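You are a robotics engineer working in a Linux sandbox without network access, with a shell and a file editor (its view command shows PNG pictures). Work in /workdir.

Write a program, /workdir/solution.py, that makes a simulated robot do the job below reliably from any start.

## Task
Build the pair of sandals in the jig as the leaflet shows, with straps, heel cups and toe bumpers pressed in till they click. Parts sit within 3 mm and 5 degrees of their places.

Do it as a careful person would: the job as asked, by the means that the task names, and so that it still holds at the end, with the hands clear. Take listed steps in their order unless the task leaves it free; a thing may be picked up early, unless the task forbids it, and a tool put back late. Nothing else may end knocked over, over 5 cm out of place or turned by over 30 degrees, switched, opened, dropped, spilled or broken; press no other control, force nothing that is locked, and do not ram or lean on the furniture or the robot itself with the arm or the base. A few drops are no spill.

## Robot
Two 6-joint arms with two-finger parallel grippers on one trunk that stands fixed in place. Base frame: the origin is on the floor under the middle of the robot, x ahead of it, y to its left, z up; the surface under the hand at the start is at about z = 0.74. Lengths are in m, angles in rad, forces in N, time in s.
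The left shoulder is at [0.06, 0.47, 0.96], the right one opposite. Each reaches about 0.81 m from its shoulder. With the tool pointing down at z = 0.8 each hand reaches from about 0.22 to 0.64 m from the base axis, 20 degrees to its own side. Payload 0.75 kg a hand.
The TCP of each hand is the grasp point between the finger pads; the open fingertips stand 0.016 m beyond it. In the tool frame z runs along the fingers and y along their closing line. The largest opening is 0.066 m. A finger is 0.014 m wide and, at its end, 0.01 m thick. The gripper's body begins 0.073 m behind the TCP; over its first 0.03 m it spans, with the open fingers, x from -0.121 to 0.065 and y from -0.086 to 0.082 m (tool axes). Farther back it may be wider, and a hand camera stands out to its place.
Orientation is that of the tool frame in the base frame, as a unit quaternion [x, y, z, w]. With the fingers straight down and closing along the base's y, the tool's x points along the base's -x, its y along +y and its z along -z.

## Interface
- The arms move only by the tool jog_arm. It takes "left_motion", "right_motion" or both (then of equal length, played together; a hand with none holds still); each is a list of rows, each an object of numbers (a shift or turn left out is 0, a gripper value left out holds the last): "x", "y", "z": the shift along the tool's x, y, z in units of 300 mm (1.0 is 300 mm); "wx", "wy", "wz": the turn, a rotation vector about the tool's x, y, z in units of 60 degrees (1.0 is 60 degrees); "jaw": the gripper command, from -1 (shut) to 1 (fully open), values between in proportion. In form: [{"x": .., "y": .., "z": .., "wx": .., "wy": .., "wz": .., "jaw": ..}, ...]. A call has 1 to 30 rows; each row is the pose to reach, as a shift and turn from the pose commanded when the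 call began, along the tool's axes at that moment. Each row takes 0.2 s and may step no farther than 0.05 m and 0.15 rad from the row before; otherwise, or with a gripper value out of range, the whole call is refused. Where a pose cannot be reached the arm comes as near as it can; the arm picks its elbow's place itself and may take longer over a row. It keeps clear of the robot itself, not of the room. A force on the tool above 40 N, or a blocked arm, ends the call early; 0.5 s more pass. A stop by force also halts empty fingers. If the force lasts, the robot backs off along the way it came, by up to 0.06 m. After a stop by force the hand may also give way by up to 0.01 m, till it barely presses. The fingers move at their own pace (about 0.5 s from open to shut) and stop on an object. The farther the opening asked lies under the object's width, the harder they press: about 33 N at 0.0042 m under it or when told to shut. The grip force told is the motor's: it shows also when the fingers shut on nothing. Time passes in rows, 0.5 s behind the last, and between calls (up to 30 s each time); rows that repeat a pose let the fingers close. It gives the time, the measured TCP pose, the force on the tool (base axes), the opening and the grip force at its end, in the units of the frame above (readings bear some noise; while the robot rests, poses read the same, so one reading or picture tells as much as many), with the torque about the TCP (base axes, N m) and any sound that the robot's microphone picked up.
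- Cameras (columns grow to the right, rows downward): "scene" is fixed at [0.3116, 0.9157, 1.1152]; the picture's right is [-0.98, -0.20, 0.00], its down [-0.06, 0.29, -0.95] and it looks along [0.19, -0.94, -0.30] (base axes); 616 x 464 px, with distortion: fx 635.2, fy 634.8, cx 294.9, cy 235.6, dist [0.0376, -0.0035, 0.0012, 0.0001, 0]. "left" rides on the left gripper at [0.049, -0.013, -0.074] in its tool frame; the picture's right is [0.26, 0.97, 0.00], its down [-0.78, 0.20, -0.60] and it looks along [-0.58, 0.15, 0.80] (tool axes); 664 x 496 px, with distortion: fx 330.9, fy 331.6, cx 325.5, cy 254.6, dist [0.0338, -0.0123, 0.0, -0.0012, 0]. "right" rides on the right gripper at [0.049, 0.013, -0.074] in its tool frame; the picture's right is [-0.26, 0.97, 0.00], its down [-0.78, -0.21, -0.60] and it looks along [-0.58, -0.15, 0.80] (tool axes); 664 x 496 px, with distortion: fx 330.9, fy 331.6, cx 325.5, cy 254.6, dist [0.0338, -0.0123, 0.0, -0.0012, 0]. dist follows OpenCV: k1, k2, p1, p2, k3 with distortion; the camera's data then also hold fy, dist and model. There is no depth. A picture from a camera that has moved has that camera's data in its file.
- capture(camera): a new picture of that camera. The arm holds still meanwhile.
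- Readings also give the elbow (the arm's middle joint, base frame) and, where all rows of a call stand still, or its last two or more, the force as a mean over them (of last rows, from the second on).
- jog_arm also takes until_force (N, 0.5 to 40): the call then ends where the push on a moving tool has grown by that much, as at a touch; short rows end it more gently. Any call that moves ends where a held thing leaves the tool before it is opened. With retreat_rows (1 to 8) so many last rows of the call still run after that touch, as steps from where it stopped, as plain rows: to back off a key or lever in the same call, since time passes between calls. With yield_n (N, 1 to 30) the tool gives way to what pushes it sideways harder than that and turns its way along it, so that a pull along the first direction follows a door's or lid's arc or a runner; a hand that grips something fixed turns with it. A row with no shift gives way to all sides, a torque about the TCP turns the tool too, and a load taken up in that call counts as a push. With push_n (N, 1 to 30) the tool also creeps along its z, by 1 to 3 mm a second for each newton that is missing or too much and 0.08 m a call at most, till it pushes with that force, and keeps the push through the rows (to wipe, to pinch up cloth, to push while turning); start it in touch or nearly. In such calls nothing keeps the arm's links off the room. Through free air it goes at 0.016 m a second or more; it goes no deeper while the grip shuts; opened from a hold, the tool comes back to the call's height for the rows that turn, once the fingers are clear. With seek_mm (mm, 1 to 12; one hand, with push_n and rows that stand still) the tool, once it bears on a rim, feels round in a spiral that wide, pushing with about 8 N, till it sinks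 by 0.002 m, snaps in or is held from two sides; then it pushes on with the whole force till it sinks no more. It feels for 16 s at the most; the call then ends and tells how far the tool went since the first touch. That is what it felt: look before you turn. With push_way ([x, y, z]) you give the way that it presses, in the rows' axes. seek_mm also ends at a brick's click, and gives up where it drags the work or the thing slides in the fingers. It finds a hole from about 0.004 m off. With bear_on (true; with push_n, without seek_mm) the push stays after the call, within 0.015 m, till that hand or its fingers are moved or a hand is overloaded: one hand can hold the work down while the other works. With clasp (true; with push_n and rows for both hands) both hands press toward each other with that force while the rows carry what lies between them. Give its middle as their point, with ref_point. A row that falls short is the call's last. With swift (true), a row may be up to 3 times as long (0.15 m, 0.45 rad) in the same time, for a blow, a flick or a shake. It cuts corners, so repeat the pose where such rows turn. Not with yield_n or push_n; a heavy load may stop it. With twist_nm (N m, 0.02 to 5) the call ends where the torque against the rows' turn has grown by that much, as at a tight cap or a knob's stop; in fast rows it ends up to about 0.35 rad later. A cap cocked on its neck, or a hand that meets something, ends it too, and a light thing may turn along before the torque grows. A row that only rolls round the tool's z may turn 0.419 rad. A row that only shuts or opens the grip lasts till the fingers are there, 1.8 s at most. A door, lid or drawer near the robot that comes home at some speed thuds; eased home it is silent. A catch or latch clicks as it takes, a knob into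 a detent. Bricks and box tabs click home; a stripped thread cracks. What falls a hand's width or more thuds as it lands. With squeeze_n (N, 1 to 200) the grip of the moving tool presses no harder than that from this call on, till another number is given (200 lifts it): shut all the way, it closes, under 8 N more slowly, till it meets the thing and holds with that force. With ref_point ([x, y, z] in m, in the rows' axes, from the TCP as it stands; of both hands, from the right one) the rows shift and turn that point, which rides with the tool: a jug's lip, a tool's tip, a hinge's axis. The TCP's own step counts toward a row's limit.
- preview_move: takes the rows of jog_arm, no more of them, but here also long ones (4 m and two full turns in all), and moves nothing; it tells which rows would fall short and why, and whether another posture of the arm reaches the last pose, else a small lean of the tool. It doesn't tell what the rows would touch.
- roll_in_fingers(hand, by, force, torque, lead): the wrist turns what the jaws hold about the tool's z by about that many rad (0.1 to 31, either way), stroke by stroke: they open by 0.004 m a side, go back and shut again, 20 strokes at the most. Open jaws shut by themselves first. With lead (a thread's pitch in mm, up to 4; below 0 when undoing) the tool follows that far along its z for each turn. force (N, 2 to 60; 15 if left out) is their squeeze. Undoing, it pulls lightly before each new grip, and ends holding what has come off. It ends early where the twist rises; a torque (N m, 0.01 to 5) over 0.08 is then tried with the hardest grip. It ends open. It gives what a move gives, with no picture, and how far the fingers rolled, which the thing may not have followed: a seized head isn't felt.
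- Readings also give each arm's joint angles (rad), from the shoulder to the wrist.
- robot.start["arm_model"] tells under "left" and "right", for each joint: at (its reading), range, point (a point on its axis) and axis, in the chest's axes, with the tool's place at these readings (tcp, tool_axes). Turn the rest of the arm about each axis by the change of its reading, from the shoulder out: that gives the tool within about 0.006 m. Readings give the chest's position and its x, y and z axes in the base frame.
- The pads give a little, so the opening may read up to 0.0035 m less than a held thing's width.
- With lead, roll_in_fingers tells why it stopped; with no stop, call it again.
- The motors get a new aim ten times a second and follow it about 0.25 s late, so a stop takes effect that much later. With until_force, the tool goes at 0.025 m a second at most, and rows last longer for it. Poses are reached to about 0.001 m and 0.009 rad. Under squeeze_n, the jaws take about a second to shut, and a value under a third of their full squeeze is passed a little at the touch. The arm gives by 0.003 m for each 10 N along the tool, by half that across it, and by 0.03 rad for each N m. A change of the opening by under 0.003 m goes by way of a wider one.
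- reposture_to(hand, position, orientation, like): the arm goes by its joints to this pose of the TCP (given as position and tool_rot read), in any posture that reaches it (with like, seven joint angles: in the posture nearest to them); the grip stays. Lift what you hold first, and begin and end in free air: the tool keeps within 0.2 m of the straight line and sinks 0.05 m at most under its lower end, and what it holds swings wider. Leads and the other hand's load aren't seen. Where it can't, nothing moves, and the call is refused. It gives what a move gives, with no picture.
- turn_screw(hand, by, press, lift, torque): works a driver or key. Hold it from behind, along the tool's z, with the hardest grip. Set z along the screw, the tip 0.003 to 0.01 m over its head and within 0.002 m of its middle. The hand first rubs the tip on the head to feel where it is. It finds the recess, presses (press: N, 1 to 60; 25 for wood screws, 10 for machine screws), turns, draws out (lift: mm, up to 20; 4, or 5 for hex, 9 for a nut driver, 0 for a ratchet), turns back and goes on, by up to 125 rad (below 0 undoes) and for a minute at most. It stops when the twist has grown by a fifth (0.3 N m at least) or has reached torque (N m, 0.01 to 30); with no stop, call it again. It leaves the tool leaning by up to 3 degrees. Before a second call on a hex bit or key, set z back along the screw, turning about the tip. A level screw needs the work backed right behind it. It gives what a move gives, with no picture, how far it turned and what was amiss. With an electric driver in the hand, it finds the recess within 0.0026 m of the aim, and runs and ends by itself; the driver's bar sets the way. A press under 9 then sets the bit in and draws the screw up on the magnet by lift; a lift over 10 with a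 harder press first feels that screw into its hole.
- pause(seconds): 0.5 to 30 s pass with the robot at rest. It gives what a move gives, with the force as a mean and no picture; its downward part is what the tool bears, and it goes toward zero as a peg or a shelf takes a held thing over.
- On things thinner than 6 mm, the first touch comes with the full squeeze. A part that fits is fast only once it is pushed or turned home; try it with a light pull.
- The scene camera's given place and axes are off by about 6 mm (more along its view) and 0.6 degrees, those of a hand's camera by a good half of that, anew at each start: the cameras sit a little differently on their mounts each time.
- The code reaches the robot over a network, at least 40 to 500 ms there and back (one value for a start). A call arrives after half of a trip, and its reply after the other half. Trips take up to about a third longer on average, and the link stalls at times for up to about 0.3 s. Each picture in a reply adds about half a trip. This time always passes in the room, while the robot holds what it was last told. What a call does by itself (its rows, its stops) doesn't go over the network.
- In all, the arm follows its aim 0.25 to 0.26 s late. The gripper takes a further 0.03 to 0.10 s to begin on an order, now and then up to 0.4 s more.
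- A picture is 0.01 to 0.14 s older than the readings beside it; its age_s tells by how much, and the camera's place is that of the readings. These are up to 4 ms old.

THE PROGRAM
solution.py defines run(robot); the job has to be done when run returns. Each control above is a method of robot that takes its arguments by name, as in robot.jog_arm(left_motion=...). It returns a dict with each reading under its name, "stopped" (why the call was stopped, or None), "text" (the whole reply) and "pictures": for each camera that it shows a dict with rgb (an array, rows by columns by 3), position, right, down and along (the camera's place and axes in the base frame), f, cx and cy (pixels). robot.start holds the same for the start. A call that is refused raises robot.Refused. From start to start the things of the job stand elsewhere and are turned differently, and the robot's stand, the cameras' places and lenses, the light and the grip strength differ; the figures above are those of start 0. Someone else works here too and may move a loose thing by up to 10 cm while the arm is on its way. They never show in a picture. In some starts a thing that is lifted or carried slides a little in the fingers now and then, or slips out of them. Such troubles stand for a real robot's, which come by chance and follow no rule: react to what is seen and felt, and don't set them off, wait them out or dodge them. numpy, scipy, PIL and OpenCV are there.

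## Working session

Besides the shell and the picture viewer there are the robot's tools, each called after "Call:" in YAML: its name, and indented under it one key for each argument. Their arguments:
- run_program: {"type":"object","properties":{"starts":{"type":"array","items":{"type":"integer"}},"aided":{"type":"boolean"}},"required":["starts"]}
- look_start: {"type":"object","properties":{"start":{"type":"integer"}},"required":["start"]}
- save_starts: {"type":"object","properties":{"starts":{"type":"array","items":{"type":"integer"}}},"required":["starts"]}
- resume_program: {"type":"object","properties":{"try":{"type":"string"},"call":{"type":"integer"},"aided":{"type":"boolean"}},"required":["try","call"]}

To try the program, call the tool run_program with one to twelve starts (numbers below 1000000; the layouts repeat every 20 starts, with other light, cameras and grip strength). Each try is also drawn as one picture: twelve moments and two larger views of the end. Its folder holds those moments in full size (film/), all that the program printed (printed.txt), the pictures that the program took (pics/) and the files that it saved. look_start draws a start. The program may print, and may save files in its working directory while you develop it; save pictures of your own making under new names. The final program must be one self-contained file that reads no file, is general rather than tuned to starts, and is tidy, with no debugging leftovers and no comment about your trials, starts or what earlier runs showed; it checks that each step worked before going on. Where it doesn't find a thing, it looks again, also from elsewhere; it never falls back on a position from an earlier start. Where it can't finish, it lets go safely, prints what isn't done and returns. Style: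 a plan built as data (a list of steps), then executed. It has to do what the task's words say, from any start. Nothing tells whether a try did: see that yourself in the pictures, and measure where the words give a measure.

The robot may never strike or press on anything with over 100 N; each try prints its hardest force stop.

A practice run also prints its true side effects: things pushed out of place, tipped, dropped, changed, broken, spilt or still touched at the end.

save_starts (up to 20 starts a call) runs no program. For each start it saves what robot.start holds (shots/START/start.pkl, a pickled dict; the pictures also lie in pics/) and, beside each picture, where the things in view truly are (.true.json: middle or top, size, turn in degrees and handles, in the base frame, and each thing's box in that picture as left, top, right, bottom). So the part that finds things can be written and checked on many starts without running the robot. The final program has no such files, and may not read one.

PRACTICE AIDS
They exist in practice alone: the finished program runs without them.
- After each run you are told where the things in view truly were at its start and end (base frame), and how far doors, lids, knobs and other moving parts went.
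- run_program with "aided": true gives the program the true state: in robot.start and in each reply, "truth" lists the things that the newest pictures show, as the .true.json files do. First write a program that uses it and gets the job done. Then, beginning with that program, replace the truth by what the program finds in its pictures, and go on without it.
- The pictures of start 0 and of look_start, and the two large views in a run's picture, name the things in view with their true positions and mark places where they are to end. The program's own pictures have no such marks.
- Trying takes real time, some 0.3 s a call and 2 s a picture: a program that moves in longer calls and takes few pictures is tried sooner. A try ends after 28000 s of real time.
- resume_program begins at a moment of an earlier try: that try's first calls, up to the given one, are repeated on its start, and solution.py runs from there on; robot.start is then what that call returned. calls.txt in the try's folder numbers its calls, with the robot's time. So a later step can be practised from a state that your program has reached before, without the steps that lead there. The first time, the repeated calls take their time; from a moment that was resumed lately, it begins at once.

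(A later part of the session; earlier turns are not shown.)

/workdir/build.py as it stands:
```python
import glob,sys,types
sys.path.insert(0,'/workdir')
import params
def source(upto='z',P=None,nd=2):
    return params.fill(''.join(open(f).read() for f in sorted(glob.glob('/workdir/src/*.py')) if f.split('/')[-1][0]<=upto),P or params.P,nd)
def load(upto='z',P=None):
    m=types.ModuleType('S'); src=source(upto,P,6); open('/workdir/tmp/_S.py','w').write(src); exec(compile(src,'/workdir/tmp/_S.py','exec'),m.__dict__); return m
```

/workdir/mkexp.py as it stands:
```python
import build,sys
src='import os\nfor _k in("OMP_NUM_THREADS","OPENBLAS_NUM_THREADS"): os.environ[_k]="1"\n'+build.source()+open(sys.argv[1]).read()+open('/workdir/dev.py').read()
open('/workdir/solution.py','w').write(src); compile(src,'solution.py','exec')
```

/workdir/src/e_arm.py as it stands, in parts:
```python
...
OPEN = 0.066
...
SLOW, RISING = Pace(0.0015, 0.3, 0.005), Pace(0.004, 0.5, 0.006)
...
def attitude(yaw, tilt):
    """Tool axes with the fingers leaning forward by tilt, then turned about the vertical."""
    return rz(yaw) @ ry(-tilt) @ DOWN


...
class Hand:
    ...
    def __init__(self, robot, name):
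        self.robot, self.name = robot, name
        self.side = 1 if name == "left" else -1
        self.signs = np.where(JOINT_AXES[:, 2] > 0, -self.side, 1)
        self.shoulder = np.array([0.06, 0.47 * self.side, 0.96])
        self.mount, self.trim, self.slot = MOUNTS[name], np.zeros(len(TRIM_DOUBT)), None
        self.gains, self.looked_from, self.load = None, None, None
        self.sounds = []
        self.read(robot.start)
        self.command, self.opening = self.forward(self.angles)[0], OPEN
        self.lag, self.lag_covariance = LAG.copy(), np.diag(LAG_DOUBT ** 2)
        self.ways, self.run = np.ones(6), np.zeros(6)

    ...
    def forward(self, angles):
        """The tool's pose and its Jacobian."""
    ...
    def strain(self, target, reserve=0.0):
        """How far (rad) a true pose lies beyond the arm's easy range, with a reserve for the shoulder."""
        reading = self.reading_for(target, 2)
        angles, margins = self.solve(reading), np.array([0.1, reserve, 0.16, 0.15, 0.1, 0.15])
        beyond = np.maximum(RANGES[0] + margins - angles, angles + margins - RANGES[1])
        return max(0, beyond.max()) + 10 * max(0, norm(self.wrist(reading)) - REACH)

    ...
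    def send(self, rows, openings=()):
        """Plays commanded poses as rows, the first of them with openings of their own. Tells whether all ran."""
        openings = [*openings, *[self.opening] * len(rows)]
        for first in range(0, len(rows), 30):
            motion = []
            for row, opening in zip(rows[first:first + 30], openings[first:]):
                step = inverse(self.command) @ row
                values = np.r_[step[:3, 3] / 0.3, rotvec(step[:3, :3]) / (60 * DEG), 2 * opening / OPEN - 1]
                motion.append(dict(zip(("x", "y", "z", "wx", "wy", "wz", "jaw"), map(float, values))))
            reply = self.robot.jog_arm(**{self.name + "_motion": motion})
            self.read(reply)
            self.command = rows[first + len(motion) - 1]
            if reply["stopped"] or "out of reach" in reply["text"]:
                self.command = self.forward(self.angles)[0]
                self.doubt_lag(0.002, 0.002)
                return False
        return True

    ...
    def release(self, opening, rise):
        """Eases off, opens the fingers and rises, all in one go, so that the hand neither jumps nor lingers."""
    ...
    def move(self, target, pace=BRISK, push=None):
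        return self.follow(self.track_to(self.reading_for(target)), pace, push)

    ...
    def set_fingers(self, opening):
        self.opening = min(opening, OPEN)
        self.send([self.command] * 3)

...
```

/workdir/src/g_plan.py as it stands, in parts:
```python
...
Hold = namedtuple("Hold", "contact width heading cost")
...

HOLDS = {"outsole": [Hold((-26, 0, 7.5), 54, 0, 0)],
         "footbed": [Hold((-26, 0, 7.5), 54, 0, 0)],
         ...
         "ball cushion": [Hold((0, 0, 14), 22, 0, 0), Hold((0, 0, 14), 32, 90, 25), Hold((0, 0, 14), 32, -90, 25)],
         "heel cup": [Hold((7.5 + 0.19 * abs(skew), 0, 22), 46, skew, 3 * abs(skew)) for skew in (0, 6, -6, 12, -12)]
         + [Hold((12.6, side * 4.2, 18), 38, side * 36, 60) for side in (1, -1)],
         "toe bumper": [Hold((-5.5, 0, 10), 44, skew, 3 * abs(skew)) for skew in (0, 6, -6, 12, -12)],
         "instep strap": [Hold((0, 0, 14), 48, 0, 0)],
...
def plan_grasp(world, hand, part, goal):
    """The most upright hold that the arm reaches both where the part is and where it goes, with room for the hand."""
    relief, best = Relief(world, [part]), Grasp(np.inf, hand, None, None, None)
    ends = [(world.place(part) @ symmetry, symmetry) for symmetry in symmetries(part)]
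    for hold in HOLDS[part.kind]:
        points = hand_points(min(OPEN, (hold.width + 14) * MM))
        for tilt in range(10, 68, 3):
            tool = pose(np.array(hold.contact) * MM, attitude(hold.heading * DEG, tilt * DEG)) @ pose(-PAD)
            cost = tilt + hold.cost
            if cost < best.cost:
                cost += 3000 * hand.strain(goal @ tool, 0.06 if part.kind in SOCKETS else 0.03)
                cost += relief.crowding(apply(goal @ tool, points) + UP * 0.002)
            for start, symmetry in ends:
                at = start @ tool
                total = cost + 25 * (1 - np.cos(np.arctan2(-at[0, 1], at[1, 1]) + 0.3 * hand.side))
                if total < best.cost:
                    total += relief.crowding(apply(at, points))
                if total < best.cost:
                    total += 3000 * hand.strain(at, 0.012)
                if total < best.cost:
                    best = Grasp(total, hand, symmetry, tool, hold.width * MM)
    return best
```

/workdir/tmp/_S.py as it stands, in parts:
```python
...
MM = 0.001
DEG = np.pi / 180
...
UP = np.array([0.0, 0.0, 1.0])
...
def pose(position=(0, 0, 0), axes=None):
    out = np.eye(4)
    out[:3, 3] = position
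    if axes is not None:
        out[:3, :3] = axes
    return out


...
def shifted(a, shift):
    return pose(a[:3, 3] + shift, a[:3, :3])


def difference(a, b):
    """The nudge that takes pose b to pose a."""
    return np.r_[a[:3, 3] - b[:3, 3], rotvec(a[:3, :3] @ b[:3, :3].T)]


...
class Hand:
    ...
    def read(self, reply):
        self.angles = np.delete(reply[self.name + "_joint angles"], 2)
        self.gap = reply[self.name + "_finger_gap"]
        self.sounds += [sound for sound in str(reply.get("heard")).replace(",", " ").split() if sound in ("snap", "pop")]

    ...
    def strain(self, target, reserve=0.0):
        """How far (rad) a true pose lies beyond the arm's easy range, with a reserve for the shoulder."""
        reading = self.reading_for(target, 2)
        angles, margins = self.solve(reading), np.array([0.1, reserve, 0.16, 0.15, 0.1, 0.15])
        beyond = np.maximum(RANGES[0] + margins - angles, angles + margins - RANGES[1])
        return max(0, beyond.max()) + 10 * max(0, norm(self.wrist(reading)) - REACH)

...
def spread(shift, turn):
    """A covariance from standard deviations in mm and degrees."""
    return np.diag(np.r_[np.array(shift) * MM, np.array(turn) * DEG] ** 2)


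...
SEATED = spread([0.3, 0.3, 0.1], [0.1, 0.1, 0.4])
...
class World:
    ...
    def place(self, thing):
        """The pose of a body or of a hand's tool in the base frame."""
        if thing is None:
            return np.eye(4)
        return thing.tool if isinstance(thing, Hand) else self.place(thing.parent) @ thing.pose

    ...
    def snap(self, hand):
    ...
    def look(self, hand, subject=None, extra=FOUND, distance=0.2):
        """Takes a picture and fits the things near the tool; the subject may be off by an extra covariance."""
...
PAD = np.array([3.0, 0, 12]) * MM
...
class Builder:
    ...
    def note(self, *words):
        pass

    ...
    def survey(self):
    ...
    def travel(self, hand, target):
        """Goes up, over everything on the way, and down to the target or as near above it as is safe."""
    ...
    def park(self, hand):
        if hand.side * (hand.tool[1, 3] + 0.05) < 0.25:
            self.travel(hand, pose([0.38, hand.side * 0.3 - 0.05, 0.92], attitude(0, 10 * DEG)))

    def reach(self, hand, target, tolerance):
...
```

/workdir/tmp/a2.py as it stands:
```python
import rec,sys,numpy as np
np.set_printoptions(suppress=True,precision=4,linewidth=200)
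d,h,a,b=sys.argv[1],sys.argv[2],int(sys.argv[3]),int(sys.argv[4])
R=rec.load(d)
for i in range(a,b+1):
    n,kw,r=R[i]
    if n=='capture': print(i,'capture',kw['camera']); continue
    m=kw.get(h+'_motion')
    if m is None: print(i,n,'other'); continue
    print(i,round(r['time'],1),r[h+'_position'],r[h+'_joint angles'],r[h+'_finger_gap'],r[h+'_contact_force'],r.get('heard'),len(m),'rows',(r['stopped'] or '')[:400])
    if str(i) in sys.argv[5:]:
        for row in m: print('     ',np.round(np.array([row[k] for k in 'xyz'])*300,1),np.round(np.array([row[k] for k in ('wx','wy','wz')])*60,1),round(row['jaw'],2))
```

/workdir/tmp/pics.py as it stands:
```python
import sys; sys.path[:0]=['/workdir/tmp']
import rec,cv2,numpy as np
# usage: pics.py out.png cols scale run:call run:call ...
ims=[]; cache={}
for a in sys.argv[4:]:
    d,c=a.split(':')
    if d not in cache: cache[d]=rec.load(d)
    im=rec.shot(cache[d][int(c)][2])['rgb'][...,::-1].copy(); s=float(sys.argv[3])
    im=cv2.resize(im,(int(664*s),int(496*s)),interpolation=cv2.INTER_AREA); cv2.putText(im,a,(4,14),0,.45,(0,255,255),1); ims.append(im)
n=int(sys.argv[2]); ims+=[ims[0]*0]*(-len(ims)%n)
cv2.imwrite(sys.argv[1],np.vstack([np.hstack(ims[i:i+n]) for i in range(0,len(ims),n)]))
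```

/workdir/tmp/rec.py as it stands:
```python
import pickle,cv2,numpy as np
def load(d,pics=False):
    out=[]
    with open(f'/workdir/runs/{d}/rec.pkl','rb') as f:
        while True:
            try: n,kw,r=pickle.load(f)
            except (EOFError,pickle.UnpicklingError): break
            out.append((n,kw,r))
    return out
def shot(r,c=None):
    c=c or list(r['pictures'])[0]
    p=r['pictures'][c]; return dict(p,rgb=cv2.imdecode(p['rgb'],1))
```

```bash
cd /workdir && export OMP_NUM_THREADS=1 && python - <<'E'
p='src/g_plan.py'; s=open(p).read()
s=s.replace("[Hold((12.6, side * 4.2, 18), 38, side * 36, 60) for side in (1, -1)]","[Hold((13.2, side * 3.9, 19), 39.5, side * 32, 60) for side in (1, -1)]")
s=s.replace("total += 3000 * hand.strain(at, 0.012)","total += 3000 * hand.strain(at, 0.012) + 400 * hand.strain(at, 0.035)")
open(p,'w').write(s)
E
cd tmp; for t in 0.0 -0.02 0.02; do python t6.py $t | cut -c1-150 | grep -A1 -E "heel cup|left toe bumper"; done; cd ..; python mkexp.py tmp/exp4.py
```

```text
grasp right heel cup right 41 tilt 40 skew 0
     0.24 [ 0.69  1.16  0.67 -0.59  0.83  0.99] [ 1.08  0.56  1.87 -1.12  0.68  1.98] [15.1, 15.1, 32.0, 15.1]
grasp left heel cup right 124 tilt 61 skew 32
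     3.31 [ 0.7   1.19  0.82 -1.09  0.14  1.15] [ 1.15  0.76  1.76 -2.13  0.61  2.54] [10.1, 10.1, 11.8, 10.0]
--
grasp left toe bumper left 44 tilt 43 skew 0
     0.23 [ 0.74  1.17  0.72 -0.71  0.79  1.13] [ 0.93  1.12  0.8  -0.78  0.89  1.34] [3.0, 3.0, 7.9, 3.0]
grasp right heel cup right 41 tilt 40 skew 0
     0.3 [ 0.69  1.18  0.67 -0.59  0.83  0.99] [ 1.08  0.58  1.87 -1.12  0.68  1.98] [15.1, 15.1, 32.0, 15.1]
grasp left heel cup right 138 tilt 64 skew 32
     3.96 [ 0.7   1.21  0.86 -1.75  0.13  1.82] [ 1.15  0.8   1.77 -2.2   0.67  2.61] [3.6, 3.6, 11.9, 5.6]
--
grasp left toe bumper left 45 tilt 43 skew 0
     0.2 [ 0.74  1.19  0.72 -0.71  0.79  1.13] [ 0.93  1.14  0.8  -0.78  0.89  1.34] [3.0, 3.0, 7.9, 3.0]
grasp right heel cup right 41 tilt 40 skew 0
     0.31 [ 0.69  1.14  0.67 -0.59  0.83  0.99] [ 1.08  0.54  1.87 -1.12  0.68  1.98] [15.1, 15.1, 32.0, 15.1]
grasp left heel cup right 119 tilt 58 skew 32
     3.44 [ 0.7   1.18  0.77 -0.65  0.2   0.71] [ 1.14  0.72  1.74 -2.04  0.55  2.44] [11.8, 11.8, 11.8, 11.8]
--
grasp left toe bumper left 44 tilt 43 skew 0
     0.3 [ 0.74  1.15  0.72 -0.71  0.79  1.13] [ 0.93  1.1   0.8  -0.78  0.89  1.34] [3.0, 3.0, 7.9, 3.0]
```

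```bash
cd /workdir && export OMP_NUM_THREADS=1 && python - <<'E'
p='src/g_plan.py'; s=open(p).read()
a=s.index('         "heel cup": ['); b=s.index('         "toe bumper": [Hold')
s=s[:a]+'         "heel cup": [cup_hold(sign * skew) for skew in (0, 8, 16, 20, 24, 28, 32) for sign in (1, -1)],\n'+s[b:]
s=s.replace('HOLDS = {','''def cup_hold(skew):
    """Across the cup's wings; a hand that comes at it askew has to reach the farther wing, and to grip lower."""
    angle = skew * DEG
    beyond = max(19 * abs(np.sin(angle)) - 2.5, 0)
    contact = (7.5 + beyond * np.cos(angle), beyond * np.sin(angle), max(22 - 0.15 * abs(skew), 19))
    return Hold(contact, 40 * np.cos(angle) + 6, skew, 2 * abs(skew))


HOLDS = {''')
open(p,'w').write(s)
p='src/e_arm.py'; s=open(p).read()
s=s.replace("np.array([0.1, reserve, 0.16, 0.15, 0.1, 0.15])","np.array([0.1, reserve, 0.16, 0.15, 0.15, 0.15])")
open(p,'w').write(s)
E
cd tmp; for t in 0.0 -0.02 0.02; do python t6.py $t | cut -c1-150 | grep -A1 -E "left heel cup"; done; cd ..; python mkexp.py tmp/exp4.py
```

```text
grasp left heel cup right 123 tilt 61 skew 28
     6.25 [ 0.72  1.2   0.81 -1.19  0.22  1.29] [ 1.17  0.77  1.72 -2.    0.65  2.46] [10.1, 8.2, 11.8, 11.8]
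grasp left heel cup right 164 tilt 64 skew 28
     6.29 [ 0.73  1.22  0.85 -1.6   0.21  1.71] [ 1.18  0.81  1.73 -2.07  0.71  2.54] [3.6, 2.9, 11.9, 11.9]
grasp left heel cup right 112 tilt 58 skew 24
     6.21 [ 0.74  1.2   0.73 -0.94  0.34  1.09] [ 1.18  0.75  1.67 -1.79  0.65  2.31] [9.1, 4.9, 11.8, 11.8]
```

Call:
run_program:
  starts: [2,3]
  aided: true

```text
start 2: the program ran to its end; ended at 745 s after 355 calls; force stops 0; side effects: none; picture: runs/014_start2/film.png
truly, at the start (base frame, m): left outsole middle [0.439, 0.132, 0.746], turned -3.0 degrees; left footbed middle [0.439, 0.242, 0.746], turned 9.0 degrees; heel cushion middle [0.36, 0.371, 0.75], turned 4.0 degrees; ball cushion middle [0.477, 0.375, 0.75], turned -14.0 degrees; shank middle [0.573, 0.323, 0.747], turned 23.0 degrees; right outsole middle [0.46, -0.241, 0.746], turned -2.0 degrees; right footbed middle [0.455, -0.344, 0.746], turned -2.0 degrees; heel cushion middle [0.427, -0.468, 0.75], turned -11.0 degrees; ball cushion middle [0.479, -0.49, 0.75], turned 9.0 degrees; shank middle [0.562, -0.458, 0.747], turned -6.0 degrees; heel cup middle [0.64, -0.007, 0.77], turned 0.0 degrees; toe bumper middle [0.64, 0.076, 0.762], turned 0.0 degrees; instep strap middle [0.64, 0.159, 0.777], turned 0.0 degrees; middle strap middle [0.64, 0.242, 0.772], turned 0.0 degrees; toe strap middle [0.64, 0.325, 0.768], turned 0.0 degrees; heel cup middle [0.64, -0.093, 0.77], turned 0.0 degrees
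truly, at the end (base frame, m): left outsole middle [0.465, 0.01, 0.751], turned 0.0 degrees; left footbed middle [0.465, 0.009, 0.763], turned 0.0 degrees; heel cushion middle [0.36, 0.371, 0.75], turned 4.0 degrees; ball cushion middle [0.477, 0.375, 0.75], turned -14.0 degrees; shank middle [0.573, 0.323, 0.747], turned 23.0 degrees; right outsole middle [0.465, -0.109, 0.751], turned 0.0 degrees; right footbed middle [0.465, -0.109, 0.763], turned 0.0 degrees; heel cushion middle [0.427, -0.468, 0.75], turned -11.0 degrees; ball cushion middle [0.479, -0.49, 0.75], turned 9.0 degrees; shank middle [0.562, -0.458, 0.747], turned -6.0 degrees; heel cup middle [0.379, 0.011, 0.777], turned 0.0 degrees; toe bumper middle [0.552, 0.005, 0.769], turned 1.0 degrees; instep strap middle [0.452, 0.012, 0.784], turned 0.0 degrees; middle strap middle [0.484, 0.011, 0.779], turned 0.0 degrees; toe strap middle [0.516, 0.008, 0.774], turned 0.0 degrees; heel cup middle [0.379, -0.111, 0.777], turned 0.0 degrees
calls 355 pics 81 real 620 cpu 67

start 3: the program ran to its end; ended at 297 s after 155 calls; force stops 1, the hardest at 40 N; side effects: none; picture: runs/014_start3/film.png
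truly, at the start (base frame, m): left outsole middle [0.492, 0.15, 0.746], turned -1.0 degrees; left footbed middle [0.443, 0.256, 0.746], turned 0.0 degrees; heel cushion middle [0.406, 0.362, 0.75], turned 16.0 degrees; ball cushion middle [0.451, 0.355, 0.75], turned 1.0 degrees; shank middle [0.5, 0.391, 0.747], turned 6.0 degrees; right outsole middle [0.437, -0.227, 0.746], turned 0.0 degrees; right footbed middle [0.434, -0.37, 0.746], turned -3.0 degrees; heel cushion middle [0.37, -0.441, 0.75], turned -4.0 degrees; ball cushion middle [0.415, -0.487, 0.75], turned 11.0 degrees; shank middle [0.529, -0.485, 0.747], turned -4.0 degrees; heel cup middle [0.64, -0.007, 0.77], turned 0.0 degrees; toe bumper middle [0.64, 0.076, 0.762], turned 0.0 degrees; instep strap middle [0.64, 0.159, 0.777], turned 0.0 degrees; middle strap middle [0.64, 0.242, 0.772], turned 0.0 degrees; toe strap middle [0.64, 0.325, 0.768], turned 0.0 degrees; heel cup middle [0.64, -0.093, 0.77], turned 0.0 degrees
truly, at the end (base frame, m): left outsole middle [0.465, 0.01, 0.751], turned 0.0 degrees; left footbed middle [0.464, 0.01, 0.763], turned 0.0 degrees; ball cushion middle [0.451, 0.355, 0.75], turned 1.0 degrees; shank middle [0.5, 0.391, 0.747], turned 6.0 degrees; right outsole middle [0.465, -0.109, 0.751], turned 0.0 degrees; right footbed middle [0.465, -0.108, 0.763], turned 1.0 degrees; heel cushion middle [0.37, -0.441, 0.75], turned -4.0 degrees; ball cushion middle [0.415, -0.487, 0.75], turned 11.0 degrees; shank middle [0.529, -0.485, 0.747], turned -4.0 degrees; heel cup middle [0.64, -0.007, 0.77], turned -1.0 degrees; toe bumper middle [0.64, 0.076, 0.762], turned 0.0 degrees; instep strap middle [0.64, 0.159, 0.777], turned 0.0 degrees; middle strap middle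 [0.64, 0.242, 0.772], turned 0.0 degrees; toe strap middle [0.64, 0.325, 0.768], turned 0.0 degrees; heel cup middle [0.379, -0.111, 0.777], turned 1.0 degrees; toe bumper middle [0.64, -0.176, 0.762], turned 0.0 degrees
CRASH if isinstance(thing, Hand) else self.place(thing.parent) @ thing.pose
                                                      ~~~~~~~~~~~~~~~~~~~~~~~~~^~~~~~~~~~~~
ValueError: matmul: Input operand 1 does not have enough dimensions (has 0, gufunc core with signature (n?,k),(k,m?)->(n?,m?) requires 1)

calls 155 pics 47 real 297 cpu 47
```

```bash
cd /workdir && sed -n '/STEP heel cup 1/,$p' runs/014_start2/log.txt | grep -v "  try\|!!" | cut -c1-170; echo ---; sed -n '/STEP heel cup 1/,$p' runs/014_start3/log.txt | grep -v "^  File\|^    " | cut -c1-200
```

```text
[143] == STEP heel cup 1
[143] grasp left heel cup right 95 tilt 58 skew 16
[146] seen 0.97 [-0.1  0.1  0.   0.  -0.   0.1]
[147] reach [ 2.2 -0.1  4.4] [ 0.5 -0.3 -0.1]
[148] reach [-0.4 -2.5 -2.4] [-0.6  0.5  0.1]
[149] reach [1.3 1.1 4.4] [ 0.3 -0.4  0.1]
[150] gap 0.0442 0.0445
[151] held 0.19 [ 2.3  1.   5.5  0.3 -0.7 -0.1]
[161] hover [ 0.8  0.  24.1 -0.2  0.2 -0.4] 0.85 4
[162] sink 13.03 1.5 [-0.5 -0.3 10.1  0.  -0.  -0.2] ['snap']
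[163] sink 0 5 [-0.2  0.1  0.6  0.1 -0.3  0.1] ['snap']
[164] pull 1 [-0.1  0.5  3.1  0.1 -0.1 -0.1] ['snap', 'pop'] [-1.2, 1.3, -3.3]
[166] placed left heel cup [-0.9  0.3  2.7  0.   0.1 -0.4] 0.92 ['snap', 'pop']
[170] press left heel cup 0.86 [-0.5  0.4  2.6 -0.   0.1 -0.7] [-0.  -0.3  8.4]
[171]   pushed 5 [-0.8  1.3 -0.4] ['snap']
[173]   after [-0.6  0.4  2.4 -0.1  0.  -0.9] ['snap']
[173] RESULT True
[173] == STEP toe bumper 1
[173] grasp left toe bumper left 44 tilt 43 skew 0
[176] seen 0.9 [-0.1 -0.2  0.   0.   0.   0. ]
[177] reach [ 2.7 -2.8  4.1] [-0.8 -0.6  0.1]
[178] reach [-0.4 -1.1  1.6] [-0.1  0.2 -0.3]
[179] reach [-3.5  0.5 -4.1] [ 0.3  0.7 -0.1]
[179] far off
[180] gap 0.0427 0.044
[181] held 0.84 [-3.5 -0.1 -4.4 -0.   0.5 -0. ]
[189] hover [ 0.2  0.1 20.2 -0.   0.2 -0.1] 0.81 5
[190] sink 13.03 1.5 [ 1.7 -1.1 18.3 -0.3 -0.4 -0. ] ['snap']
[191] blocked [ 0.9 -1.4 18.2 -0.3 -0.3 -0.1]
[194] hover [-0.2  0.2 21.6 -0.2  0.1  0. ] 0.81 5
[195] sink 13.03 1.5 [-0.9  1.   9.3  0.2  0.1  0. ] ['snap']
[196] sink 0 5 [-0.9 -0.1  0.6  0.1 -0.2 -0.1] ['snap']
[197] pull 1 [-0.2 -0.9  2.4  0.1  0.2 -0.2] ['snap', 'pop'] [-1.4, -0.3, -2.4]
[199] placed left toe bumper [-0.6 -0.5  2.4 -0.2  0.3 -0.2] 0.91 ['snap', 'pop']
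[202] press left toe bumper 0.89 [-0.4 -0.4  2.4 -0.2  0.2 -0.2] [ 0.7 -0.6  5.5]
[203]   pushed 5 [-1.6  1.7 -1.1] ['snap']
[205]   after [-0.5 -0.   1.3 -0.2  0.1 -0.1] ['snap']
[205] RESULT True
[205] == STEP toe strap 1
[205] grasp left toe strap left 55 tilt 49 skew 0
[209] seen 0.72 [-0.1 -0.1  0.   0.   0.  -0.1]
[210] reach [ 0.1 -2.5  0.5] [ 0.1 -0.   0. ]
[211] reach [-0.  -0.9  1.7] [ 0.2 -0.3 -0.2]
[212] reach [ 0.5  1.2 -0.1] [ 0.2 -0.1  0.1]
[213] gap 0.059 0.06
[214] held 0.68 [ 1.   0.2 -0.1 -0.   0.1  0.1]
[223] hover [-1.7 -0.6 20.5 -0.2  0.5 -0.2] 0.75 6
[227] hover [ 0.4  1.8 21.5 -0.2  0.3 -0.2] 0.73 6
[230] hover [-0.3  0.1 22.3 -0.2  0.2 -0.3] 0.75 6
[231] sink 13.03 1.5 [-0.4  0.6 11.5  0.3 -0.1  0.1] ['snap']
[232] sink 0 5 [ 0.8 -0.1  1.1  0.3 -0.4  0.1] ['snap']
[233] pull 1 [ 0.3  0.5  0.5  0.   0.  -0.3] ['snap', 'pop'] [3.4, -6.3, -4.0]
[235] placed left toe strap [ 0.3 -0.1  2.1 -0.2  1.8 -1. ] 0.81 ['snap', 'pop']
[238] press left toe strap 0.81 [ 0.1 -0.1  2.1 -0.5  1.3 -1. ] [-0.3 -0.5  5.8]
[239]   pushed 5 [ 0.1  1.6 -0.4] ['snap']
[241]   after [-0.  -0.1  1.9 -0.5  1.1 -0.9] ['snap']
[241] RESULT True
[241] == STEP middle strap 1
[241] grasp left middle strap left 22 tilt 16 skew 0
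[244] seen 0.8 [ 0.   0.1  0.1  0.  -0.  -0.1]
[245] reach [-1.6  0.8 -3.6] [ 0.2  0.3 -0.1]
[246] reach [ 1.3 -3.2  4.7] [-0.2 -0.6 -0.1]
[247] reach [-0.9 -0.4  0.3] [-0.1  0.1 -0.1]
[248] gap 0.0592 0.06
[249] held 0.68 [-0.7  0.4 -0.3 -0.1  0.2 -0.2]
[255] hover [-0.2  0.8 19.4 -0.2  0.4 -0.3] 0.69 7
[256] sink 13.03 1.5 [-0.2 -0.9 13.7 -0.1  0.2 -0.1] ['snap']
[257] sink 0 5 [-1.2  0.3 -1.   0.4  0.2 -0.1] ['snap']
[258] pull 1 [-0.   0.1  5.2  0.1  0.2  0.2] ['snap', 'pop'] [0.5, -2.5, -1.7]
[260] placed left middle strap [-0.  -0.   2.6 -0.5 -0.   0.3] 0.79 ['snap', 'pop']
[263] press left middle strap 0.8 [ 0.1 -0.   2.5 -0.5 -0.   0.2] [-0.5  1.8  1.5]
[264] press left middle strap 0.8 [ 0.1 -0.   2.5 -0.5 -0.   0.2] [0.8 0.2 9.4]
[265]   pushed 5 [-1.7  1.8 -0.4] ['snap']
[267]   after [ 0.1  0.1  2.2 -0.5 -0.   0.2] ['snap']
[267] RESULT True
[267] == STEP instep strap 1
[267] grasp left instep strap left 24 tilt 22 skew 0
[269] seen 0.83 [ 0.  0.  0. -0. -0. -0.]
[270] reach [-1.8 -1.3 -3.1] [0.1 0.2 0.1]
[271] reach [ 0.2 -1.8  1.8] [-0.1  0.1 -0.1]
[272] reach [ 1.4 -1.6  1.7] [-0.1 -0.3  0.1]
[273] gap 0.0469 0.048
[274] held 0.81 [ 1.6 -0.1  1.7 -0.2 -0.4  0.2]
[283] hover [ 0.  -0.9 21.  -0.2  0.   0. ] 0.74 6
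[284] sink 13.03 1.5 [-1.1  0.  10.9 -0.  -0.2 -0.3] ['snap']
[285] sink 0 5 [ 0.4  0.   1.2  0.  -0.1 -0. ] ['snap']
[286] pull 1 [ 0.6 -1.1  2.5 -0.  -0.1 -0.3] ['snap', 'pop'] [3.7, -6.0, -3.1]
[288] placed left instep strap [ 0.5 -0.2  2.5 -0.2  0.  -0.1] 0.76 ['snap', 'pop']
[291] press left instep strap 0.75 [ 0.5 -0.1  2.5 -0.2 -0.  -0. ] [-0.4  0.6  2.8]
[292]   pushed 5 [-0.2  0.5 -0.4] ['snap']
[294]   after [ 0.4 -0.1  2.4 -0.1 -0.1  0. ] ['snap']
[294] RESULT True
[307] (0.003, 1.5, 0.03) 0.004 mean [-0.7 -0.1 -0.5] sd [1.1 2.  4.1] [-1. -4. -7.  3.  0. -1. -7.  0.  2.  6.  5. -5.]
[319] (0.0015, 0.4, 0.016) 0.004 mean [0.5 0.5 0.3] sd [0.8 1.  1.6] [ 3.  0.  2. -1.  0.  1.  2. -3.  0.  1. -2.  0.]
[331] (0.0015, 0.4, 0.016) 0.008 mean [ 0.2 -0.3  1.2] sd [0.9 1.3 3.3] [ 3.  1.  2.  2. -1. -6.  8. -3.  1.  4.  2.  1.]
[343] (0.001, 0.2, 0.008) 0.004 mean [0.  0.  0.3] sd [0.7 0.9 1.6] [ 2. -2. -0.  4.  0.  0.  2.  0. -0. -1.  0. -2.]
[355] (0.002, 0.1, 0.004) 0.004 mean [ 0.  -0.1  0.5] sd [1.2 0.9 1.4] [ 0.  1. -2. -1.  0. -1.  1.  1.  2.  3.  2.  0.]
---
[123] == STEP heel cup 1
[123] grasp left heel cup right 124 tilt 61 skew 28
[126] seen 0.95 [-0.2 -0.   0.   0.  -0.   0.1]
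[127] reach [-0.5  0.5  1.5] [ 0.2 -0.2  0.2]
[128] reach [-1.4  1.9  1.5] [ 0.1 -0.4  0.1]
[129] reach [1.  0.9 2.1] [-0.3 -0.1 -0.2]
[130] gap 0.0407 0.0413
[131] held 0.92 [ 2.8  0.7  2.9  0.1 -0.3  0.1]
   !! [133] stopped in row 4 (right hand): the force on the tool passed its limit at 40 N (the readings are from after the stop); the commanded pose is now the measured one None  [1.1, 0.3, 0.9] [7.1,
   !! [134] stopped in row 6 (right hand): the held thing left the tool; the commanded pose is now the measured one None  [-0.8, -0.4, 0.3] [-2.5, -3.4, 2.2]
[134] TROUBLE the left heel cup slipped from the fingers
[145] TROUBLE the left heel cup is nowhere to be seen
[153] TROUBLE the left heel cup is nowhere to be seen
Traceback (most recent call last):
ValueError: matmul: Input operand 1 does not have enough dimensions (has 0, gufunc core with signature (n?,k),(k,m?)->(n?,m?) requires 1)
```

```bash
cd /workdir/tmp && export OMP_NUM_THREADS=1 && python a2.py 014_start3 right 127 134 132 133; python a2.py 014_start2 right 149 153; python - <<'E'
import rec
for d,c in (('014_start3',130),('014_start2',150),('011_start0',263),('011_start1',268)):
    r=rec.load(d)[c][2]; print(d,r['right_finger_force'],r['right_torque'])
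E
python pics.py m1.png 2 0.9 014_start3:131 014_start2:151
```

```text
127 248.7 [0.6522, -0.0242, 0.7876] [0.698, 1.192, 0.0, 0.815, -1.107, 0.225, 1.237] 0.0552 [-1.8, -3.6, 4.0] None 8 rows 
128 249.8 [0.6521, -0.0231, 0.7885] [0.702, 1.194, 0.0, 0.813, -1.129, 0.23, 1.257] 0.0552 [-2.1, -3.8, 3.8] None 2 rows 
129 251.2 [0.6547, -0.0239, 0.7892] [0.7, 1.201, 0.0, 0.791, -1.042, 0.244, 1.168] 0.0552 [-3.5, -3.2, 2.9] None 4 rows 
130 252.6 [0.6556, -0.0246, 0.7898] [0.698, 1.201, 0.0, 0.791, -1.058, 0.239, 1.185] 0.0407 [-2.4, -1.3, 2.1] None 3 rows 
131 capture right
132 256.2 [0.6505, -0.0239, 0.7922] [0.702, 1.173, 0.0, 0.826, -0.976, 0.244, 1.091] 0.0405 [13.5, 13.1, -14.4] None 12 rows 
      [-0.3 -0.  -0.1] [-0. -0.  0.] -1.0
      [-4.9 -0.3 -2.1] [-0.  -0.3  0. ] -1.0
      [-9.5 -0.6 -4.1] [-0.  -0.6  0.1] -1.0
      [-14.   -0.9  -6. ] [-0.  -0.9  0.1] -1.0
      [-18.5  -1.   -8.2] [-0.  -1.1  0.2] -1.0
      [-22.8  -0.8 -10.9] [-0.1 -1.1  0.2] -1.0
      [-27.   -0.7 -13.5] [-0.1 -1.1  0.2] -1.0
      [-30.7  -0.6 -15.7] [-0.1 -1.1  0.2] -1.0
      [-33.5  -0.5 -17.5] [-0.1 -1.   0.2] -1.0
      [-35.6  -0.4 -18.8] [-0.1 -1.   0.2] -1.0
      [-37.3  -0.3 -19.8] [-0.2 -1.   0.2] -1.0
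      [-38.6  -0.3 -20.6] [-0.2 -1.   0.1] -1.0
133 257.5 [0.6462, -0.026, 0.7934] [0.698, 1.15, 0.0, 0.852, -0.887, 0.246, 0.984] 0.0404 [7.1, 4.3, -5.5] None 4 rows stopped in row 4 (right hand): the force on the tool passed its limit at 40 N (the readings are from after the stop); the commanded pose is now the measured one
      [-4.1  1.4 -6.5] [-0.2  0.9 -0.7] -1.0
      [-12.4   1.8 -11.5] [-0.3  0.9 -0.7] -1.0
      [-17.    2.  -14.3] [-0.3  1.  -0.7] -1.0
      [-19.6   2.1 -15.9] [-0.4  1.  -0.7] -1.0
134 259.2 [0.6002, -0.0238, 0.8415] [0.768, 0.923, 0.0, 1.182, -1.55, 0.271, 1.738] 0.0 [-2.5, -3.4, 2.2] None 13 rows stopped in row 6 (right hand): the held thing left the tool; the commanded pose is now the measured one
149 295.2 [0.6327, -0.0028, 0.7984] [0.777, 1.196, 0.0, 0.759, -1.066, 0.403, 1.312] 0.0583 [-3.7, -5.5, 4.6] None 4 rows 
150 296.7 [0.6328, -0.0039, 0.7995] [0.777, 1.197, 0.0, 0.756, -1.077, 0.407, 1.321] 0.0442 [-4.7, -5.9, 3.5] None 3 rows 
151 capture right
152 300.4 [0.6325, -0.0038, 0.8198] [0.778, 1.148, 0.0, 0.778, -1.021, 0.417, 1.264] 0.0441 [5.0, 5.4, -4.9] None 12 rows 
153 301.8 [0.6329, -0.0033, 0.8306] [0.778, 1.129, 0.0, 0.78, -0.983, 0.429, 1.222] 0.0441 [3.1, 3.8, -4.7] None 3 rows 
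014_start3 24.7 [0.0, 0.08, 0.11]
014_start2 33.1 [-0.1, 0.12, 0.08]
011_start0 33.5 [0.02, -0.03, 0.04]
011_start1 32.7 [0.0, -0.01, 0.03]
```

View /workdir/tmp/m1.png

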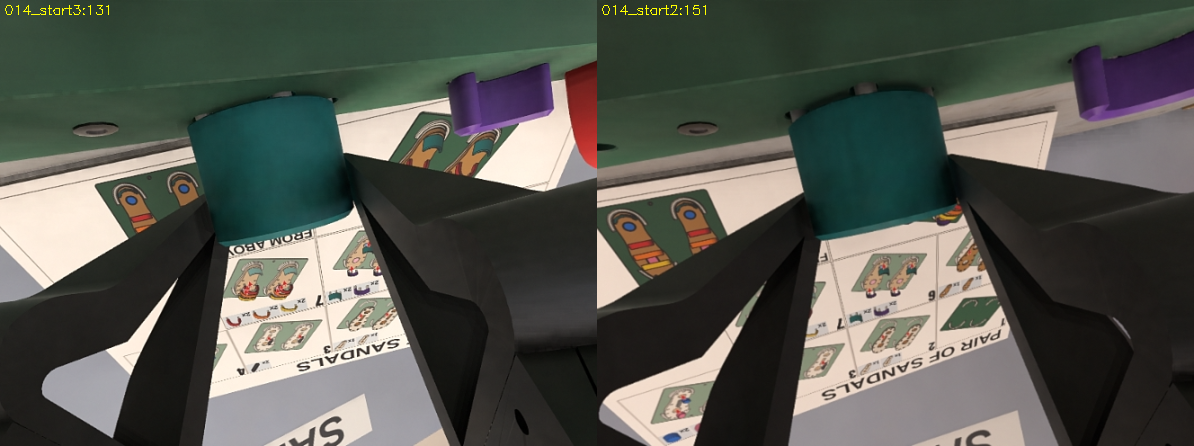

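```bash
cd /workdir && export OMP_NUM_THREADS=1 && python - <<'E'
p='src/e_arm.py'; s=open(p).read()
s=s.replace('''reply = self.robot.jog_arm(**{self.name + "_motion": motion})''','''reply = self.robot.jog_arm(**{self.name + "_motion": motion}, squeeze_n=self.squeeze)''')
s=s.replace("self.command, self.opening = self.forward(self.angles)[0], OPEN","self.command, self.opening, self.squeeze = self.forward(self.angles)[0], OPEN, 200")
open(p,'w').write(s)
E
cat > tmp/exp5.py <<'E'


def run(robot):
    b = Builder(robot)
    b.survey()
    w, hand = b.world, b.hands[-1]
    part = w.parts["heel cup", 1]
    b.park(b.hands[1])
    for skew, height, squeeze in ((24, 19, 6), (24, 19, 10), (30, 19, 6), (30, 19, 10), (24, 23, 8), (24, 19, 15), (20, 21, 200), (24, 19, 200), (30, 19, 15)):
        hold = cup_hold(skew)
        tools = [pose(np.r_[hold.contact[:2], height] * MM, attitude(skew * DEG, t * DEG)) @ pose(-PAD) for t in (58, 61)]
        tool = min(tools, key=lambda t: hand.strain(w.place(part) @ t, 0.03))
        hand.opening, hand.squeeze = hold.width * MM + 0.012, 200
        b.travel(hand, shifted(w.place(part) @ tool, UP * 0.04))
        hand.move(shifted(w.place(part) @ tool, UP * 0.035))
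        w.look(hand, part, SEATED)
        b.reach(hand, w.place(part) @ tool, 2 * MM)
        hand.squeeze = squeeze
        hand.set_fingers(0)
        start, cup = hand.tool, w.place(part)
        f = lambda: (w.robot.last["right_contact_force"], w.robot.last["right_finger_force"], hand.gap)
        b.note("TEST", skew, height, squeeze, round(hand.angles[1], 3), f())
        for up in (7, 14):
            hand.move(shifted(start, UP * up * MM), SLOW)
            b.note("   up", up, np.round(difference(hand.tool, start)[:3] / MM, 1), f())
            if difference(hand.tool, start)[2] < (up - 7) * MM + 0.002: break
        keep = part.pose.copy()
        part.pose = shifted(part.pose, UP * difference(hand.tool, start)[2] * 0.7)
        fit = w.fit(w.snap(hand), hand, part, spread([3, 3, 6], [4, 4, 3]))
        part.pose = keep
        b.note("   cup", fit and round(fit.quality, 2), fit and np.round(difference(hand.camera @ fit.view, cup) / np.repeat([MM, DEG], 3), 1))
        hand.move(shifted(start, UP * 0.002), SLOW, 0)
        hand.squeeze = 200
        hand.release(hold.width * MM + 0.012, 0.035)
E
python mkexp.py tmp/exp5.py
```

```text
(no output)
```

Call:
run_program:
  starts: [3,0]
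  aided: true

```text
start 3: the program ran to its end; ended at 216 s after 113 calls; force stops 0; side effects: none; picture: runs/015_start3/film.png
truly, at the start (base frame, m): left outsole middle [0.492, 0.15, 0.746], turned -1.0 degrees; left footbed middle [0.443, 0.256, 0.746], turned 0.0 degrees; heel cushion middle [0.406, 0.362, 0.75], turned 16.0 degrees; ball cushion middle [0.451, 0.355, 0.75], turned 1.0 degrees; shank middle [0.5, 0.391, 0.747], turned 6.0 degrees; right outsole middle [0.437, -0.227, 0.746], turned 0.0 degrees; right footbed middle [0.434, -0.37, 0.746], turned -3.0 degrees; heel cushion middle [0.37, -0.441, 0.75], turned -4.0 degrees; ball cushion middle [0.415, -0.487, 0.75], turned 11.0 degrees; shank middle [0.529, -0.485, 0.747], turned -4.0 degrees; heel cup middle [0.64, -0.007, 0.77], turned 0.0 degrees; toe bumper middle [0.64, 0.076, 0.762], turned 0.0 degrees; instep strap middle [0.64, 0.159, 0.777], turned 0.0 degrees; middle strap middle [0.64, 0.242, 0.772], turned 0.0 degrees; toe strap middle [0.64, 0.325, 0.768], turned 0.0 degrees; heel cup middle [0.64, -0.093, 0.77], turned 0.0 degrees
truly, at the end (base frame, m): left outsole middle [0.492, 0.15, 0.746], turned -1.0 degrees; left footbed middle [0.443, 0.256, 0.746], turned 0.0 degrees; heel cushion middle [0.406, 0.362, 0.75], turned 16.0 degrees; ball cushion middle [0.451, 0.355, 0.75], turned 1.0 degrees; shank middle [0.5, 0.391, 0.747], turned 6.0 degrees; right outsole middle [0.437, -0.227, 0.746], turned 0.0 degrees; right footbed middle [0.434, -0.37, 0.746], turned -3.0 degrees; heel cushion middle [0.37, -0.441, 0.75], turned -4.0 degrees; ball cushion middle [0.415, -0.487, 0.75], turned 11.0 degrees; shank middle [0.529, -0.485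, 0.747], turned -4.0 degrees; heel cup middle [0.583, -0.024, 0.758], turned 8.0 degrees; toe bumper middle [0.64, 0.076, 0.762], turned 0.0 degrees; instep strap middle [0.64, 0.159, 0.777], turned 0.0 degrees; middle strap middle [0.64, 0.242, 0.772], turned 0.0 degrees; toe strap middle [0.64, 0.325, 0.768], turned 0.0 degrees; heel cup middle [0.64, -0.093, 0.77], turned 0.0 degrees
calls 113 pics 22 real 149 cpu 19

start 0: the program ran to its end; ended at 229 s after 108 calls; force stops 0; side effects: none; picture: runs/015_start0/film.png
truly, at the start (base frame, m): left outsole middle [0.487, 0.14, 0.746], turned -4.0 degrees; left footbed middle [0.445, 0.25, 0.746], turned -10.0 degrees; heel cushion middle [0.517, 0.38, 0.75], turned 15.0 degrees; ball cushion middle [0.579, 0.366, 0.75], turned 7.0 degrees; shank middle [0.464, 0.372, 0.747], turned -29.0 degrees; right outsole middle [0.482, -0.233, 0.746], turned -4.0 degrees; right footbed middle [0.48, -0.358, 0.746], turned 10.0 degrees; heel cushion middle [0.343, -0.425, 0.75], turned 29.0 degrees; ball cushion middle [0.455, -0.483, 0.75], turned 1.0 degrees; shank middle [0.467, -0.441, 0.747], turned 24.0 degrees; heel cup middle [0.64, -0.007, 0.77], turned 0.0 degrees; toe bumper middle [0.64, 0.076, 0.762], turned 0.0 degrees; instep strap middle [0.64, 0.159, 0.777], turned 0.0 degrees; middle strap middle [0.64, 0.242, 0.772], turned 0.0 degrees; toe strap middle [0.64, 0.325, 0.768], turned 0.0 degrees; heel cup middle [0.64, -0.093, 0.77], turned 0.0 degrees
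truly, at the end (base frame, m): left outsole middle [0.487, 0.14, 0.746], turned -4.0 degrees; left footbed middle [0.445, 0.25, 0.746], turned -10.0 degrees; heel cushion middle [0.517, 0.38, 0.75], turned 15.0 degrees; ball cushion middle [0.579, 0.366, 0.75], turned 7.0 degrees; shank middle [0.464, 0.372, 0.747], turned -29.0 degrees; right outsole middle [0.482, -0.233, 0.746], turned -4.0 degrees; right footbed middle [0.48, -0.358, 0.746], turned 10.0 degrees; heel cushion middle [0.343, -0.425, 0.75], turned 29.0 degrees; ball cushion middle [0.455, -0.483, 0.75], turned 1.0 degrees; shank middle [0.467, -0.441, 0.747], turned 24.0 degrees; heel cup middle [0.613, -0.029, 0.763], turned -40.0 degrees; toe bumper middle [0.64, 0.076, 0.762], turned 0.0 degrees; instep strap middle [0.64, 0.159, 0.777], turned 0.0 degrees; middle strap middle [0.64, 0.242, 0.772], turned 0.0 degrees; toe strap middle [0.64, 0.325, 0.768], turned 0.0 degrees; heel cup middle [0.64, -0.093, 0.77], turned 0.0 degrees
calls 108 pics 24 real 151 cpu 20
```

```bash
cd /workdir && for s in 3 0; do echo --- $s; grep -v "survey\|reach" runs/015_start$s/log.txt | cut -c1-150; done
```

```text
--- 3
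[15] TEST 24 19 6 1.22 ([-2.5, -1.7, 2.4], 6.3, 0.0426)
[16]    up 7 [-0.7 -1.6  5.7] ([3.5, 4.8, -5.4], 4.9, 0.0423)
[17]    up 14 [ 0.7 -1.1 11.1] ([0.6, 0.8, -5.9], 4.9, 0.0421)
[18]    cup 0.78 [ 0.4 -0.1 11.6  0.3 -0.4 -2. ]
[27] TEST 24 19 10 1.2 ([-0.6, -1.1, -1.2], 9.8, 0.042)
[28]    up 7 [-1.4  0.4  6.4] ([3.6, 3.8, -4.2], 9.2, 0.0425)
[29]    up 14 [-1.1 -0.2 13.4] ([4.4, 5.5, -4.8], 8.4, 0.0419)
[30]    cup 0.84 [-1.4  0.6 14.7 -3.1 -5.7 -1. ]
[37] TEST 30 19 6 1.2 ([0.6, -1.1, 1.9], 5.9, 0.041)
[38]    up 7 [-1.4 -1.   6.7] ([2.4, 2.8, -5.0], 4.8, 0.0407)
[39]    up 14 [ 0.4 -0.1 15. ] ([-0.2, 1.0, -5.1], 4.5, 0.0404)
[40]    cup 0.74 [ 0.1  0.6 16.  -0.9 -0.3 -1.9]
   !! [42] stopped in row 2 (right hand): the held thing left the tool; the commanded pose is now the measured one None  [0.0, -0.4, 0.4] [1.3, 2.1, -
[50] TEST 30 19 10 1.2 ([-0.8, -1.2, 2.5], 19.5, 0.0)
[51]    up 7 [ 0.1  1.7 10.3] ([1.6, 3.6, -6.0], 19.3, 0.0)
[52]    up 14 [ 0.3  0.6 14.6] ([4.4, 4.6, -5.1], 19.4, 0.0)
[53]    cup 0.0 [ 0.  -0.1 10.2 -0.  -0.  -0. ]
[62] TEST 24 23 8 1.2 ([-0.6, -1.8, 1.9], 19.7, 0.0003)
[63]    up 7 [-1.7  1.2  8.3] ([3.0, 4.4, -5.3], 20.1, 0.0003)
[64]    up 14 [-0.2 -2.  13.4] ([4.3, 5.1, -4.1], 19.4, 0.0003)
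[65]    cup 0.0 [-0.   0.   9.4  0.   0.   0. ]
[74] TEST 24 19 15 1.21 ([-1.7, -0.7, 0.8], 0.0, 0.0)
[75]    up 7 [ 1.3 -1.5  7.6] ([2.7, 1.6, -4.2], 0.0, 0.0)
[76]    up 14 [ 0.  -1.6 14.3] ([2.9, 3.0, -5.4], 0.0, 0.0)
[77]    cup 0.0 [-0.   0.1 10.   0.   0.   0. ]
[86] TEST 20 21 200 1.21 ([-3.8, -3.8, 2.8], 19.9, 0.0)
[87]    up 7 [ 1.  -0.3 10.7] ([4.4, 5.6, -4.7], 19.5, 0.0)
[88]    up 14 [-0.7  0.9 13.8] ([5.3, 5.4, -3.3], 19.7, 0.0)
[89]    cup 0.0 [ 0.  -0.   9.7  0.  -0.   0. ]
[98] TEST 24 19 200 1.21 ([-2.7, -1.9, 1.3], 19.8, 0.0)
[99]    up 7 [-0.6 -0.2 11.5] ([4.7, 4.3, -4.6], 19.5, 0.0)
[100]    up 14 [ 2.3  1.5 18.8] ([-0.2, -1.1, -2.4], 19.3, 0.0)
[101]    cup 0.0 [ 0.   0.  13.2  0.   0.   0. ]
[108] TEST 30 19 15 1.2 ([-3.2, -1.7, 1.7], 7.9, 0.0)
[109]    up 7 [-0.8  0.2  7.9] ([2.4, 4.7, -5.5], 8.4, 0.0)
[110]    up 14 [-1.1 -0.8 13.3] ([3.6, 4.0, -5.1], 8.1, 0.0)
[111]    cup 0.0 [-0.1  0.3  9.3  0.   0.  -0. ]
--- 0
[17] TEST 24 19 6 1.2 ([-2.5, -1.4, 3.1], 7.4, 0.0428)
[18]    up 7 [-0.9 -1.1  4.2] ([3.9, 3.6, -5.8], 7.7, 0.0428)
[19]    up 14 [ 2.  -0.  16.3] ([-1.1, -0.7, -3.1], 6.7, 0.0426)
[20]    cup 0.75 [ 0.4 -0.3 15.5 -0.8  1.6 -1.8]
   !! [22] stopped in row 7 (right hand): the held thing left the tool; the commanded pose is now the measured one None  [1.9, -0.8, 1.4] [-4.2, -3.4,
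[30] TEST 24 19 10 1.19 ([-0.5, -1.3, 1.2], 13.9, 0.0)
[31]    up 7 [0.4 1.1 9.4] ([3.7, 4.5, -4.9], 14.2, 0.0)
[32]    up 14 [ 0.3  0.9 17.3] ([4.0, 3.6, -4.4], 13.9, 0.0)
[33]    cup 0.01 [-0.4  0.6 12.1  0.4  0.2  0.1]
[42] TEST 30 19 6 1.18 ([0.5, 0.7, -2.1], 25.6, 0.0)
[43]    up 7 [-0.4 -0.4  5.9] ([3.7, 5.1, -4.0], 25.8, 0.0)
[44]    up 14 [-0.2 -0.4 12.6] ([3.4, 4.9, -4.3], 25.4, 0.0)
[45]    cup 0.01 [ 0.2  0.1  8.8 -0.1 -0.1  0.1]
[52] TEST 30 19 10 1.19 ([-1.3, -1.8, 2.0], 0.0, 0.0)
[53]    up 7 [ 0.4 -0.9  3.4] ([4.1, 4.3, -4.5], 0.0, 0.0)
[54]    up 14 [ 0.5 -0.3 14.2] ([3.7, 5.0, -5.2], 0.1, 0.0)
[55]    cup 0.02 [-2.4  2.   9.6 -1.2 -0.9  0.4]
[62] TEST 24 23 8 1.18 ([-1.0, -2.2, 1.6], 25.5, 0.0)
[63]    up 7 [ 1.8 -1.4  8.5] ([3.0, 4.9, -4.7], 26.0, 0.0)
[64]    up 14 [ 0.7 -1.1 13.2] ([3.5, 4.7, -5.3], 26.1, 0.0)
[65]    cup 0.02 [-0.2  0.4  9.2  0.7  0.3 -0.1]
[72] TEST 24 19 15 1.2 ([-2.0, -1.3, 2.3], 11.8, 0.0)
[73]    up 7 [-0.7  0.1  3.9] ([0.3, 0.9, -3.8], 11.2, 0.0)
[74]    up 14 [-0.1 -0.1 14.5] ([4.9, 4.6, -4.6], 11.4, 0.0)
[75]    cup 0.01 [-0.5  1.2 10.2  0.2  0.1 -0.1]
[83] TEST 20 21 200 1.2 ([3.2, 3.8, -3.2], 23.5, 0.0)
[84]    up 7 [-0.7 -3.9  3.4] ([1.2, 0.9, -3.2], 23.4, 0.0)
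[85]    up 14 [ 3.3  0.7 20.1] ([4.7, 4.7, -4.1], 23.9, 0.0)
[86]    cup 0.01 [ 0.1  0.2 14.   0.1 -0.   0.1]
[93] TEST 24 19 200 1.2 ([-2.1, -2.0, 2.3], 26.1, 0.0)
[94]    up 7 [-0.4 -2.1  5.4] ([4.8, 4.5, -5.5], 25.8, 0.0)
[95]    up 14 [ 0.7  0.7 14.4] ([0.2, 0.0, -3.0], 26.0, 0.0)
[96]    cup 0.01 [-0.2  0.4 10.1 -0.2 -0.1 -0. ]
[103] TEST 30 19 15 1.19 ([-2.7, -3.5, 3.2], 25.6, 0.0002)
[104]    up 7 [ 1.3 -1.   7.4] ([3.6, 4.5, -3.8], 25.8, 0.0002)
[105]    up 14 [ 0.2 -1.7 13.4] ([4.4, 6.0, -4.6], 25.9, 0.0002)
[106]    cup 0.03 [-2.1  2.2  9.1 -1.1 -0.9  0.6]
```

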